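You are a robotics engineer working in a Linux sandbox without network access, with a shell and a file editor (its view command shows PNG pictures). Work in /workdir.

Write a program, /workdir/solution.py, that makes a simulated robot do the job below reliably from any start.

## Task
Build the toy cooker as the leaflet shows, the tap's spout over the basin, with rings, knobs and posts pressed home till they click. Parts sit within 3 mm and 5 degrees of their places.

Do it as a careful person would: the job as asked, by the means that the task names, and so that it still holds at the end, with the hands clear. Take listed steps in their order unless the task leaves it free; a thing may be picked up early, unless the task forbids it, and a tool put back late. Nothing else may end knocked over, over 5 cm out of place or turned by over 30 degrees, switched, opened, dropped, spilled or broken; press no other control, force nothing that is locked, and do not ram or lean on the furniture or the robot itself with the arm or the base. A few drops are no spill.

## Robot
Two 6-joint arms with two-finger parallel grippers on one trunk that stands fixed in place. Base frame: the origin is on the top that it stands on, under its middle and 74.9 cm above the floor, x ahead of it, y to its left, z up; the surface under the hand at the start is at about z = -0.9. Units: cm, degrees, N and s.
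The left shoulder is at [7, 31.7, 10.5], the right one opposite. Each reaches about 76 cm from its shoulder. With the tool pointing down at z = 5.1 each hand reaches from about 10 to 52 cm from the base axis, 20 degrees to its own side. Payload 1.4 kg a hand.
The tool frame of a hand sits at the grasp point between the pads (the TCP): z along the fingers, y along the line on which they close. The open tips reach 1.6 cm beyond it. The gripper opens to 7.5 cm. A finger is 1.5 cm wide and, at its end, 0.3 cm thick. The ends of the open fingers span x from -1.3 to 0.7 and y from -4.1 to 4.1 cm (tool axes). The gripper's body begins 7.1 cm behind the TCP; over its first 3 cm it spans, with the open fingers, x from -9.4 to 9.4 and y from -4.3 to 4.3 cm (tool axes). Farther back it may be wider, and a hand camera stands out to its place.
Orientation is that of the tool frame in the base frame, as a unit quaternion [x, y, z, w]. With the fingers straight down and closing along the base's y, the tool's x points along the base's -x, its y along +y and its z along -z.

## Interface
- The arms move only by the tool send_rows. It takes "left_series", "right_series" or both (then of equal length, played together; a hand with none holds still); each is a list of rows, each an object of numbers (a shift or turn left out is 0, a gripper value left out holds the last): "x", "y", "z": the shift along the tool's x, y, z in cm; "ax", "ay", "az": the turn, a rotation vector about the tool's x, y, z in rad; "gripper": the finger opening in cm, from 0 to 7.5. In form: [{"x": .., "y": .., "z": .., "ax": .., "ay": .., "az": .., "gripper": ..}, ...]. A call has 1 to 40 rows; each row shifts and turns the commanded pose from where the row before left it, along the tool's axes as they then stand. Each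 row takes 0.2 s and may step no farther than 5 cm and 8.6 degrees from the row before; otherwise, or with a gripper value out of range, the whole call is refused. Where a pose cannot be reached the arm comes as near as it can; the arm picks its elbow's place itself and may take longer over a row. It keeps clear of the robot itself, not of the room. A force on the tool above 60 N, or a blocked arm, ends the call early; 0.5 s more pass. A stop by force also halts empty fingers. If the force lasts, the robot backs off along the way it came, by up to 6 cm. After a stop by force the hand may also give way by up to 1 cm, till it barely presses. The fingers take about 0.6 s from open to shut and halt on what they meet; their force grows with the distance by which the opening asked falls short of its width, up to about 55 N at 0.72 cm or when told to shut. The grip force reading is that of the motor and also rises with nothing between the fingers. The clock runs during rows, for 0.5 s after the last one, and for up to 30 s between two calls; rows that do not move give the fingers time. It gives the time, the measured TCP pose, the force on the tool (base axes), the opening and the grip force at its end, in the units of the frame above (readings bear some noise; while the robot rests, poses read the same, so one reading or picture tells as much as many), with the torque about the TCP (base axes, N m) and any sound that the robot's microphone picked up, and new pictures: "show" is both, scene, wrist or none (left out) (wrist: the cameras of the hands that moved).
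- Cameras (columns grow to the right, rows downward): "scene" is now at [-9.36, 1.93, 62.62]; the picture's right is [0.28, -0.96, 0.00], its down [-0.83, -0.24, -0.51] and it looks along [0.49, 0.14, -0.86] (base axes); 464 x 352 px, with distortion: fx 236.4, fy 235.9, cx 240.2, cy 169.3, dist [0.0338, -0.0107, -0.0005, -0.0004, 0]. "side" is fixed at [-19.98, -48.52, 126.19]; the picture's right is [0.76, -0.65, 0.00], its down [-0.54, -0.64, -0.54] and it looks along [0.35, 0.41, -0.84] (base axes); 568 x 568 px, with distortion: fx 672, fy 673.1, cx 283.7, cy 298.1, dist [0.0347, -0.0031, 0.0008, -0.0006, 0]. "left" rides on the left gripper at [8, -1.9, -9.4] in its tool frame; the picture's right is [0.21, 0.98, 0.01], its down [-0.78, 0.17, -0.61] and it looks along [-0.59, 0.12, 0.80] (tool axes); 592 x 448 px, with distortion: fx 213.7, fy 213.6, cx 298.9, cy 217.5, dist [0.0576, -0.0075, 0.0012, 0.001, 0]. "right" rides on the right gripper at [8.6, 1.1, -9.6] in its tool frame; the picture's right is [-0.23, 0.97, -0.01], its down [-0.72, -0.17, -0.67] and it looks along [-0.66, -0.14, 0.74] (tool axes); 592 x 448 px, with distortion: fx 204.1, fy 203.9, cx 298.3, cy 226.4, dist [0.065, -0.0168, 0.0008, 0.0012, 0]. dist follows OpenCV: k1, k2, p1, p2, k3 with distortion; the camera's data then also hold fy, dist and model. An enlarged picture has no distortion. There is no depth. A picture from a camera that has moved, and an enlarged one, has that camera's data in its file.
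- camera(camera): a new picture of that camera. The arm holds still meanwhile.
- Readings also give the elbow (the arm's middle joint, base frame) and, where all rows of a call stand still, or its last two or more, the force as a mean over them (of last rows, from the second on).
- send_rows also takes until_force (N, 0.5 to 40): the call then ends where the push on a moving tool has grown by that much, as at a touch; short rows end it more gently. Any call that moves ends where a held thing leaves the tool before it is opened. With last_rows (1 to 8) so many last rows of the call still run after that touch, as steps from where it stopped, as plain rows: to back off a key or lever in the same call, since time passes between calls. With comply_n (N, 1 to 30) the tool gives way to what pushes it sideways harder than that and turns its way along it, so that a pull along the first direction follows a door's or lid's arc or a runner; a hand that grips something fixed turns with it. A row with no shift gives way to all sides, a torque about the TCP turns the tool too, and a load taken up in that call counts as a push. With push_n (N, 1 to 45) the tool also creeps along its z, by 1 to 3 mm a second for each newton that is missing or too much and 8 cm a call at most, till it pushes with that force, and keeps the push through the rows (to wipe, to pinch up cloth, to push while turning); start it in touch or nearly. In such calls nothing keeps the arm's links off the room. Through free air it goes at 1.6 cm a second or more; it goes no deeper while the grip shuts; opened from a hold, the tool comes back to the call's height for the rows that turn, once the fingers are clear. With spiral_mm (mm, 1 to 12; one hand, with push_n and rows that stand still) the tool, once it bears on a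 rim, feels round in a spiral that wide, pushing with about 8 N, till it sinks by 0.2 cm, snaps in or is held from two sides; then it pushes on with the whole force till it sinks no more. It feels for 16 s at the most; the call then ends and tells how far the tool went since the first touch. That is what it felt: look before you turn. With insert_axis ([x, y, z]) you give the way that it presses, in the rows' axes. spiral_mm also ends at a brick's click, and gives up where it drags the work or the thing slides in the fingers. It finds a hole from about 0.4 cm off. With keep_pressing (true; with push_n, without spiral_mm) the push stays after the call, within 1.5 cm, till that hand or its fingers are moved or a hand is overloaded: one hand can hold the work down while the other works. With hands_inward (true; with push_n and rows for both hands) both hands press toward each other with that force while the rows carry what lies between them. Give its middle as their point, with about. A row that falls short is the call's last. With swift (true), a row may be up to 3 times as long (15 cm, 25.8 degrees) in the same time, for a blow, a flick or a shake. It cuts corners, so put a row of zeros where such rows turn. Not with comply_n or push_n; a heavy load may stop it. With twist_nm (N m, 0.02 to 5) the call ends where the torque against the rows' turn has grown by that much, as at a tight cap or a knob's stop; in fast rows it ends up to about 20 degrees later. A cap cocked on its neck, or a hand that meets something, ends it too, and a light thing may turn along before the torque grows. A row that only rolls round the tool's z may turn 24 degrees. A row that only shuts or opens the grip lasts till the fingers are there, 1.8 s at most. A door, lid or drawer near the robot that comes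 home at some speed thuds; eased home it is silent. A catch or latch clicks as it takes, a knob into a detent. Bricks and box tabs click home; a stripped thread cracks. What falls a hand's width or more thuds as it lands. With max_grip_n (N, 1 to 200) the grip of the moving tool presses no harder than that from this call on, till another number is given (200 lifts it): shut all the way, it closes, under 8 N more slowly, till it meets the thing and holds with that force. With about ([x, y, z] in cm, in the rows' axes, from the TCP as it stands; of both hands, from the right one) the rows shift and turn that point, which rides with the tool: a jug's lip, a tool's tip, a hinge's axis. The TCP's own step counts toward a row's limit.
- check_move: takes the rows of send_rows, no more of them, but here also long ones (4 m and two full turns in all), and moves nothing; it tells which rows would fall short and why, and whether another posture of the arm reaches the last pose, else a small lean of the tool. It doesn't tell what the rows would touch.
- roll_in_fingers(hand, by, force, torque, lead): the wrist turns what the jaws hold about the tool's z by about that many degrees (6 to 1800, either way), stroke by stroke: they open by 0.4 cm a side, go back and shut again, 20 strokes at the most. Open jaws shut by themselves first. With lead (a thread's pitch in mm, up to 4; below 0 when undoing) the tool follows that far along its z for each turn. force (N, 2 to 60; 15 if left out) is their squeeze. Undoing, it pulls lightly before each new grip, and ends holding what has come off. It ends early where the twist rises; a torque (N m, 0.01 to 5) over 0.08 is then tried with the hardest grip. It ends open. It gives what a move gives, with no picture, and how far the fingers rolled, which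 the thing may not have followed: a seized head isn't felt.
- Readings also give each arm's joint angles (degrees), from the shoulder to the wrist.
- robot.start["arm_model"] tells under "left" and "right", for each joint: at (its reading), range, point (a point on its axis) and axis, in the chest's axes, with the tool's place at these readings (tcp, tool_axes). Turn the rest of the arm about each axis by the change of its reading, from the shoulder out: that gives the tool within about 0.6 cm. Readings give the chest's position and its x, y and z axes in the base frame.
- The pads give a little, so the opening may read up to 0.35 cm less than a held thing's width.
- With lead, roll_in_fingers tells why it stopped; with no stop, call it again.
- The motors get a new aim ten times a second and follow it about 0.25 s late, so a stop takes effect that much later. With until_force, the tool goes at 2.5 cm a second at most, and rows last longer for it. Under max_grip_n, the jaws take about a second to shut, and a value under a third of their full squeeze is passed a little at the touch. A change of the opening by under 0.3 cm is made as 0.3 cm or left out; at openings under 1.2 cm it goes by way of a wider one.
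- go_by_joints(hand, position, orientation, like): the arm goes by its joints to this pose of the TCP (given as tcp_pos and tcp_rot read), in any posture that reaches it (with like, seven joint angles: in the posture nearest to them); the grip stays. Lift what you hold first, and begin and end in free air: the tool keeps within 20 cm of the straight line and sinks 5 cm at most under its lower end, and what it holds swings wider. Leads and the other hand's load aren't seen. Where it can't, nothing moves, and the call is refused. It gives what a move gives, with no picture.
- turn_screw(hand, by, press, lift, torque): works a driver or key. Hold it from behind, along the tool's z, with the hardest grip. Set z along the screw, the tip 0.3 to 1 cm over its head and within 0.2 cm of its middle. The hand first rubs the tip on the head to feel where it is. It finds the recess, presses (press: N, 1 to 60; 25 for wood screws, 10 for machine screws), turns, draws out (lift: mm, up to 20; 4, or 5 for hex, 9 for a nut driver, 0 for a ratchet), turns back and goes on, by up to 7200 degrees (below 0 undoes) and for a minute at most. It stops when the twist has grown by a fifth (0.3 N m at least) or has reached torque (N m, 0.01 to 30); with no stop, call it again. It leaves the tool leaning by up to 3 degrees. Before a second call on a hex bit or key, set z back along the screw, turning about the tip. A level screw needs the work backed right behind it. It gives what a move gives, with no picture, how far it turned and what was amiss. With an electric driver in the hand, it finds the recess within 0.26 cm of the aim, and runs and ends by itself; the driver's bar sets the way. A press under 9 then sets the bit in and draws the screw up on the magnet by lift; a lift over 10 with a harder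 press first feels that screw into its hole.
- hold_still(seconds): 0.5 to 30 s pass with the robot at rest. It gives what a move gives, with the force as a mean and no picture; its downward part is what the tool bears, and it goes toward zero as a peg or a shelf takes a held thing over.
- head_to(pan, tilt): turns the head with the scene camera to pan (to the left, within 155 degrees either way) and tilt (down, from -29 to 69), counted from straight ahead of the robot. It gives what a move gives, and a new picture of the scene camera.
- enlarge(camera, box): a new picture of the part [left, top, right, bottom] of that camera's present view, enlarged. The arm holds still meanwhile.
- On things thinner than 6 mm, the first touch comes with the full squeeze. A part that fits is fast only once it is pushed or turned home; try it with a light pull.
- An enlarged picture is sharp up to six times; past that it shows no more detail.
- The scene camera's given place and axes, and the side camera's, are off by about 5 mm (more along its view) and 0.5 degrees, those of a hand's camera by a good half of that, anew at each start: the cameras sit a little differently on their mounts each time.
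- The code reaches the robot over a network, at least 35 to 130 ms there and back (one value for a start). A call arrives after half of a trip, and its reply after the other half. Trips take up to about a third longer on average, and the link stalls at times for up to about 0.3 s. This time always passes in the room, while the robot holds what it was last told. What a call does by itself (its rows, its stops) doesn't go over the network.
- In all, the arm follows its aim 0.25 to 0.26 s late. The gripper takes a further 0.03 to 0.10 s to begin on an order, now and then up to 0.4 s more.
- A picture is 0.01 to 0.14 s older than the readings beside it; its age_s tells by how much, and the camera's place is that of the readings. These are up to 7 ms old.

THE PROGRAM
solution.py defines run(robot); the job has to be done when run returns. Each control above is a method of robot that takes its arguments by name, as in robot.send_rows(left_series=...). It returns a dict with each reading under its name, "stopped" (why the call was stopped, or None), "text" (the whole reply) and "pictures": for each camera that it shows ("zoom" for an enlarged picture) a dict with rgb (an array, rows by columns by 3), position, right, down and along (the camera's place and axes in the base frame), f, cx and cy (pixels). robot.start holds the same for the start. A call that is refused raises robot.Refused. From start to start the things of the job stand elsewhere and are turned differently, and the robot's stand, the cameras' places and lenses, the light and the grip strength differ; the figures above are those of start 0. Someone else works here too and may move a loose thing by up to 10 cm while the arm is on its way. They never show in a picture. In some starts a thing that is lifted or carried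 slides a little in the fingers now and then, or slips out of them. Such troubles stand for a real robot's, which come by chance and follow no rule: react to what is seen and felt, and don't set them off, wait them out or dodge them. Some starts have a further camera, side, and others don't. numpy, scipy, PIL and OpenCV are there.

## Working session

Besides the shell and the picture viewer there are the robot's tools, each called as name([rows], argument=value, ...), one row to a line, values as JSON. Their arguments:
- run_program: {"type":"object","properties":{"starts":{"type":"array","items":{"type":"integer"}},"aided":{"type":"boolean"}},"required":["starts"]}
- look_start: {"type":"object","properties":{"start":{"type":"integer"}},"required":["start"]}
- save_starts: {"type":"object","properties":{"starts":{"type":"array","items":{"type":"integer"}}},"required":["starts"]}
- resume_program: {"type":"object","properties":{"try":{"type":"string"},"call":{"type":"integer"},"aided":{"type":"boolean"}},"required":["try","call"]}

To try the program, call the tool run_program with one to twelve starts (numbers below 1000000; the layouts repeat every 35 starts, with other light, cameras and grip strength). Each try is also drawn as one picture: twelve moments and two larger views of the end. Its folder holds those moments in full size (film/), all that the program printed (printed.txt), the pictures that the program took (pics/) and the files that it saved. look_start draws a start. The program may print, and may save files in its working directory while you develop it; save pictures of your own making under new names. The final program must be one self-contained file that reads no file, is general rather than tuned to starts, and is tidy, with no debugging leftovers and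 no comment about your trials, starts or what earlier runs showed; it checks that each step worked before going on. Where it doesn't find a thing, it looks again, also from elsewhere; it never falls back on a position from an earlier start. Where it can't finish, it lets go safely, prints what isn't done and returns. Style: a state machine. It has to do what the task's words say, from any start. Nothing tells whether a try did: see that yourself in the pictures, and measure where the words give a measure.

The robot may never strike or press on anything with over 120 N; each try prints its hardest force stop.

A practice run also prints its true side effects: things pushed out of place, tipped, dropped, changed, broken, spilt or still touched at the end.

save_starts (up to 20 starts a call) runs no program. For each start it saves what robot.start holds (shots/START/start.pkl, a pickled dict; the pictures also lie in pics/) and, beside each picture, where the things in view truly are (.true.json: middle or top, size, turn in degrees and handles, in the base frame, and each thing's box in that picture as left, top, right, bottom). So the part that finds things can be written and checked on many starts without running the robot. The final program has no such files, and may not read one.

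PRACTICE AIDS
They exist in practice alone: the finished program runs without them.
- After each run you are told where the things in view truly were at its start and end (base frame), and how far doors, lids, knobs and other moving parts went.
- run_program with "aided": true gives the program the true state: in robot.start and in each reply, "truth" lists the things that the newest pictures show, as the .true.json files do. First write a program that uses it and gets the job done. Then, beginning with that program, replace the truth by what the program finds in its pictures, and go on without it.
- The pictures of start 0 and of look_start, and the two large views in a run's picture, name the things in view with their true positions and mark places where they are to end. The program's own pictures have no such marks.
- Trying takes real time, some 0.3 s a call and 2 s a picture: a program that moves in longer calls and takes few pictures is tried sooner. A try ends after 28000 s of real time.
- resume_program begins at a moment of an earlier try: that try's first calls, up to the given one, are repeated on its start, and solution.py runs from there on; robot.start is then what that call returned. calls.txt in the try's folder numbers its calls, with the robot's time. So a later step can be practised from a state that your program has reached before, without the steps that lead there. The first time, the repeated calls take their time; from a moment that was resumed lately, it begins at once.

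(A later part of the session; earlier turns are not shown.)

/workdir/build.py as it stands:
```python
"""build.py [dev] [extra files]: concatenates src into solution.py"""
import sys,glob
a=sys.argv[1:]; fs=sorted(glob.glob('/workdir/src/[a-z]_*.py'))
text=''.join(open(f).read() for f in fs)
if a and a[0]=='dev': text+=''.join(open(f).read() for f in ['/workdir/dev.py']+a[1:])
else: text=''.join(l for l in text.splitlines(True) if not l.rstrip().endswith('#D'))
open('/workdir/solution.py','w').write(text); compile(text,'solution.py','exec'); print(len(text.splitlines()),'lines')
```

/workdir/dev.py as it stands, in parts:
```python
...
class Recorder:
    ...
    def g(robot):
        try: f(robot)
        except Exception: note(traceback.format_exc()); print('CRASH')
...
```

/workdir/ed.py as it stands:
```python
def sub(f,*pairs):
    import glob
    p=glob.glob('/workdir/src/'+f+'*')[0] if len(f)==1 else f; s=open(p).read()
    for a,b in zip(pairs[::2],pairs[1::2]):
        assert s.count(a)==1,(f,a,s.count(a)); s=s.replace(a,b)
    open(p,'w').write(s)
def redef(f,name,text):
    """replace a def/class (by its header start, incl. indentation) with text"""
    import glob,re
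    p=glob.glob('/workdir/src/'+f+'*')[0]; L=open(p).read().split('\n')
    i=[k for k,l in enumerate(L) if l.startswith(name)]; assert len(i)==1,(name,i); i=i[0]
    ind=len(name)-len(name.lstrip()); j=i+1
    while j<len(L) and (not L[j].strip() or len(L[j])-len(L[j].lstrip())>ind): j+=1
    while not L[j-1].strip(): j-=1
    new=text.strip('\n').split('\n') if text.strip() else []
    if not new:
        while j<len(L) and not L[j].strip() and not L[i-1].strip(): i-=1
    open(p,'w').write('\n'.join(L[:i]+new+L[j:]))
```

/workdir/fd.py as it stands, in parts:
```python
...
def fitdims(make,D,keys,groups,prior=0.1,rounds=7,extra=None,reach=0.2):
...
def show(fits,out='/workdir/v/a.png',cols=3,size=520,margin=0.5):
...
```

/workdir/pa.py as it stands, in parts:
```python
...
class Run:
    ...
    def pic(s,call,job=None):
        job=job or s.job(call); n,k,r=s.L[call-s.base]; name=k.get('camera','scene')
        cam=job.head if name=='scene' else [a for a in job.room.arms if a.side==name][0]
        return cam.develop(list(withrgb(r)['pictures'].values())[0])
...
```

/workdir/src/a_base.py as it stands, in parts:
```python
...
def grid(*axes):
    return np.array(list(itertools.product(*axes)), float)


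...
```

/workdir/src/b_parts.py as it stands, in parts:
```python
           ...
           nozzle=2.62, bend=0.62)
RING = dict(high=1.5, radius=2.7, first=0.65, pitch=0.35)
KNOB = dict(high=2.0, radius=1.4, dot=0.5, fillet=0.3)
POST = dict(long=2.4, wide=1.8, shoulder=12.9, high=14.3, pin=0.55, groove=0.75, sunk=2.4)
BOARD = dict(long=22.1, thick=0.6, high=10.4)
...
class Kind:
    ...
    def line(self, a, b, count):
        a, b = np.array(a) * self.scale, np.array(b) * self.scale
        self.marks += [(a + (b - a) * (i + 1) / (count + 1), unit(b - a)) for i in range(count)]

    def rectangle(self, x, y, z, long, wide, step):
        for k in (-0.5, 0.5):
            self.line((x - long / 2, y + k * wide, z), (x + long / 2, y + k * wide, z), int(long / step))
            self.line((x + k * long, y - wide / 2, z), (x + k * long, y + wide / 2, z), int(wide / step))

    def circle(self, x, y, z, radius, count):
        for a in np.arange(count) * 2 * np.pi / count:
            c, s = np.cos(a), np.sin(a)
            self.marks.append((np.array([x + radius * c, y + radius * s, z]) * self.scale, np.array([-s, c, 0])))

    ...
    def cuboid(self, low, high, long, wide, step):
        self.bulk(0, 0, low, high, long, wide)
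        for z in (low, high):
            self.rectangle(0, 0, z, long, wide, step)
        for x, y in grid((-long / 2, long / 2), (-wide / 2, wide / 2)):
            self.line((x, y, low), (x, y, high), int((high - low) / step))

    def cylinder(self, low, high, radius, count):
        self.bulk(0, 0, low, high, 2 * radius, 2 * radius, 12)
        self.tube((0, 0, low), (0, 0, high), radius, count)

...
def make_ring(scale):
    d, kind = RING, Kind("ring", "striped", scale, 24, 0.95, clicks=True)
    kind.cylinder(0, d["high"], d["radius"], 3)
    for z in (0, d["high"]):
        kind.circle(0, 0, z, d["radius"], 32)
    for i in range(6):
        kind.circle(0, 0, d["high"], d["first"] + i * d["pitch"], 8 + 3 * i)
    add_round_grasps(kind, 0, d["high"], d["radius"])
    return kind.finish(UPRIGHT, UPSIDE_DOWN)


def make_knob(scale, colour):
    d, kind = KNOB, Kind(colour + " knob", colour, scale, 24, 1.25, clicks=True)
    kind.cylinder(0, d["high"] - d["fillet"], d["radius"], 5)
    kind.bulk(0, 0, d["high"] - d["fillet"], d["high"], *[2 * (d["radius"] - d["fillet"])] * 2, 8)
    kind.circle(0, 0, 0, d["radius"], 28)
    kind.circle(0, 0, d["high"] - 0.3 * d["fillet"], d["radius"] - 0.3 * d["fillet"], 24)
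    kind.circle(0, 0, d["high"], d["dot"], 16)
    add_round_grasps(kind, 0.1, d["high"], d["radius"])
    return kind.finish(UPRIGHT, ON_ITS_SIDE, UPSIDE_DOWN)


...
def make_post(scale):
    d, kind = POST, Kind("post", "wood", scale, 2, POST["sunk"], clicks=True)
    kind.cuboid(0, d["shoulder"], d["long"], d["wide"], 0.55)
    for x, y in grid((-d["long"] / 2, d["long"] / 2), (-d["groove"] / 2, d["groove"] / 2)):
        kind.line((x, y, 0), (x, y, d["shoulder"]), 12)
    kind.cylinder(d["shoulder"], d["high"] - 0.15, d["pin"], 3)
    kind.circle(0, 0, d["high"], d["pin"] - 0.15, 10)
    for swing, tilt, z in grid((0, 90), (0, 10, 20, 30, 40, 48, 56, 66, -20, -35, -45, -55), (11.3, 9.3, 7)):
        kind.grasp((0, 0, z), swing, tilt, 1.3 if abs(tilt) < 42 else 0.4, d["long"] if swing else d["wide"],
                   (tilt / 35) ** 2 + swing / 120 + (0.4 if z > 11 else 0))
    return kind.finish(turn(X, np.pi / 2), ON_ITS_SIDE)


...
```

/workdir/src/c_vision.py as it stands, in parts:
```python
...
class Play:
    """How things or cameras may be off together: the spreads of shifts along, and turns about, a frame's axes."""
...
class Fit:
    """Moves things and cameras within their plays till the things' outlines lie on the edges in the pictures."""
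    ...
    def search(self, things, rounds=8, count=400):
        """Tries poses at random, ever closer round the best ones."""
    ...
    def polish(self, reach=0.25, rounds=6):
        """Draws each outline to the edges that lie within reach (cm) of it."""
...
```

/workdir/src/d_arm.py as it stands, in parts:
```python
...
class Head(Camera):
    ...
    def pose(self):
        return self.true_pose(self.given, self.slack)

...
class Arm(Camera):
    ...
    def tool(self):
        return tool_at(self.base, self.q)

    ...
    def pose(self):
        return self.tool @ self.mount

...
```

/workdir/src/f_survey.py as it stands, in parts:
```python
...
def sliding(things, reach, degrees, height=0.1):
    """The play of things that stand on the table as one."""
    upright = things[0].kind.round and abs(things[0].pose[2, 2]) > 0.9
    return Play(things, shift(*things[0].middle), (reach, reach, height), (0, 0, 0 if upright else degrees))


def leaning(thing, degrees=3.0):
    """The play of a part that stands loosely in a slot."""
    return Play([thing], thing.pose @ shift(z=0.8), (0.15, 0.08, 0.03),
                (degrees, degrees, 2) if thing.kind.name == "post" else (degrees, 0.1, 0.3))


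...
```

View /workdir/v/a.png

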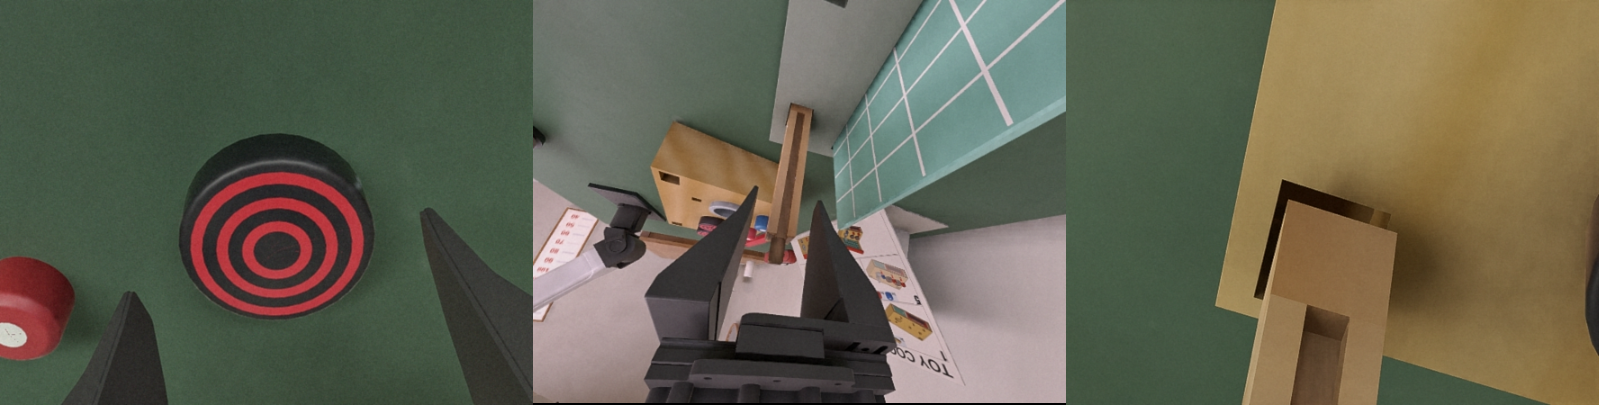

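```bash
cd /workdir && python3 - <<'EOF'
from ed import *
sub('b','''    kind.cuboid(0, d["shoulder"], d["long"], d["wide"], 0.55)
    for x, y in grid((-d["long"] / 2, d["long"] / 2), (-d["groove"] / 2, d["groove"] / 2)):
        kind.line((x, y, 0), (x, y, d["shoulder"]), 12)
''','''    kind.cuboid(d["foot"], d["shoulder"], d["long"], d["wide"], 0.35)
    kind.rectangle(0, 0, 0, d["long"] - 2 * d["foot"], d["wide"] - 2 * d["foot"], 0.5)
    for x, y in grid((-d["long"] / 2, d["long"] / 2), (-d["groove"] / 2, d["groove"] / 2)):
        kind.line((x, y, d["sunk"]), (x, y, d["shoulder"]), 20)
        kind.line((x, y, d["sunk"]), (x, 0, d["sunk"]), 3)
''','groove=0.75, sunk=2.4)','groove=0.75, sunk=2.2, foot=0.15)',
'''    kind.cylinder(0, d["high"], d["radius"], 3)
    for z in (0, d["high"]):
        kind.circle(0, 0, z, d["radius"], 32)
''','''    kind.cylinder(0, d["high"] - d["fillet"], d["radius"], 3)
    for z in (d["fillet"], d["high"] - d["fillet"]):
        kind.circle(0, 0, z, d["radius"] - d["fillet"], 32)
''','pitch=0.35)','pitch=0.35, fillet=0.04)',
'''    kind.circle(0, 0, 0, d["radius"], 28)
''','''    kind.circle(0, 0, d["foot"], d["radius"] - d["foot"], 28)
''','fillet=0.3)','fillet=0.3, foot=0.02)')
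EOF
cat > t5.py <<'EOF'
from fd import *
R=Run('014_start12'); R2=Run('014_start27'); allf=[]
def ontable(R,c):
    job=R.job(c); t=job.thing; p=R.pic(c,job); Fit([p],[t],[sliding([t],.4,0,.2)]).search([t]).polish(); return ([p],t,[Play([t],t.pose,.2,0)],[])
gs=[ontable(R,120),ontable(R,170),ontable(R2,123),ontable(R2,175)]
allf+=fitdims(make_ring,RING,['first','pitch','fillet'],gs)[::3]; print([g[1].pose[2,3] for g in gs],R.job(120).room.table,R2.job(120).room.table)
gs=[ontable(R,c) for c in (220,224,275,279,333)]
allf+=fitdims(lambda s:make_knob(s,'red'),KNOB,['dot','fillet','foot'],gs)[1::3]; print([g[1].pose[2,3] for g in gs])
gs=[]
job=R.job(380); t=job.thing; ps=[R.pic(c) for c in (379,380,384,385)]; Fit(ps,[t],[sliding([t],.3,2,.1),leaning(t)],job.room.things).search([t]).polish()
gs.append((ps,t,[Play([t],t.pose,.2,1),Play(ps[:2],t.pose,.03,.1)],job.room.things))
job=R.job(399); t=job.thing; arm=job.room.arms[0]; t.pose=arm.tool@arm.grip; ps=[R.pic(c) for c in (398,399)]; Fit(ps,[t],[Play([t],arm.tool,.15,1)]).search([t]).polish()
gs.append((ps,t,[Play([t],t.pose,.2,1)],[]))
f=fitdims(make_post,POST,['shoulder','pin','groove','sunk','foot'],gs,reach=.3); f[0].pictures=f[0].pictures[:1]; allf+=f
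show(allf,cols=4,size=400)
EOF
python3 t5.py
```

```text
first=0.645(0.003), pitch=0.342(0.001), fillet=0.074(0.003)
q 0.69 [-0.07  0.04  0.15  0.    0.    0.  ]
q 0.69 [0.   0.11 0.18 0.   0.   0.  ]
q 0.69 [-0.06  0.1   0.15  0.    0.    0.  ]
q 0.71 [-0.16 -0.04  0.05  0.    0.    0.  ]
[np.float64(-0.30589177897384656), np.float64(-0.2536405732985754), np.float64(-1.0304449959590218), np.float64(-0.9667695723737745)] -0.32509671428115106 -0.9654759633701973
dot=0.496(0.002), fillet=0.461(0.009), foot=-0.001(0.003)
q 0.65 [ 0.01 -0.01  0.01  0.    0.    0.  ]
q 0.68 [ 0.02 -0.03 -0.04  0.    0.    0.  ]
q 0.66 [ 0.01 -0.    0.04  0.    0.    0.  ]
q 0.68 [ 0.04 -0.01 -0.03  0.    0.    0.  ]
q 0.66 [ 0.07  0.02 -0.07  0.    0.    0.  ]
[np.float64(-0.21553768287214342), np.float64(-0.22926415247624066), np.float64(-0.25950355389354185), np.float64(-0.28490617680998864), np.float64(-0.2858039865398089)]
shoulder=12.608(0.010), pin=0.494(0.005), groove=0.665(0.004), sunk=2.228(0.022), foot=0.163(0.030)
q 0.81 [-0.02  0.04  0.05  0.25  0.05  0.25]
q 0.86 [ 0.    0.08  0.01 -0.62  0.04  0.12]
```

View /workdir/v/a.png

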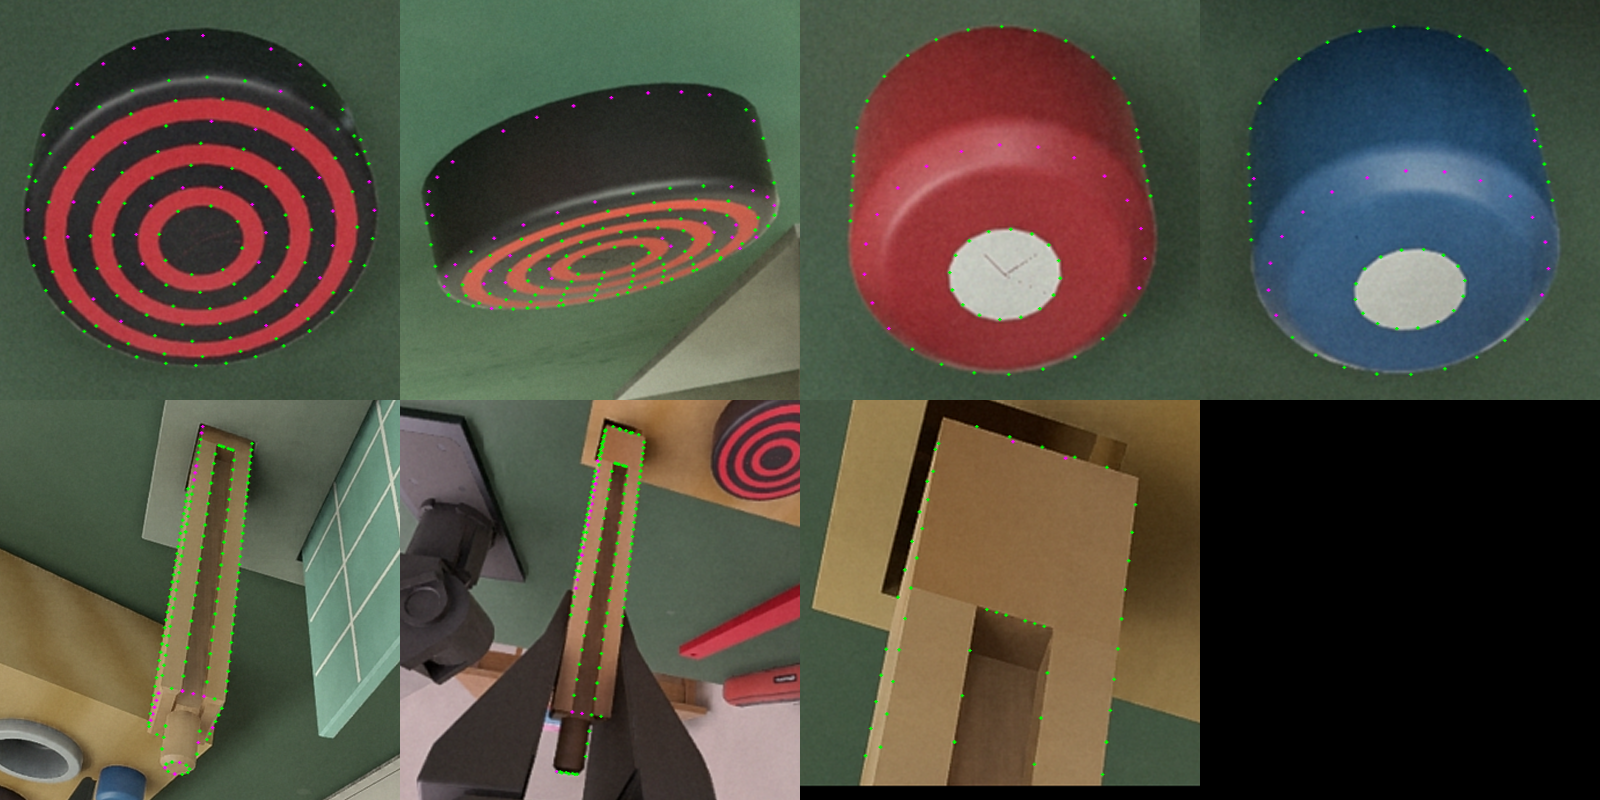

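```bash
cd /workdir && wc -l src/*.py dev.py build.py ed.py
```

```text
   199 src/a_base.py
   305 src/b_parts.py
   275 src/c_vision.py
   271 src/d_arm.py
   321 src/e_plan.py
   215 src/f_survey.py
   162 src/g_hands.py
   121 src/z_job.py
    86 dev.py
     7 build.py
    18 ed.py
  1980 total
```

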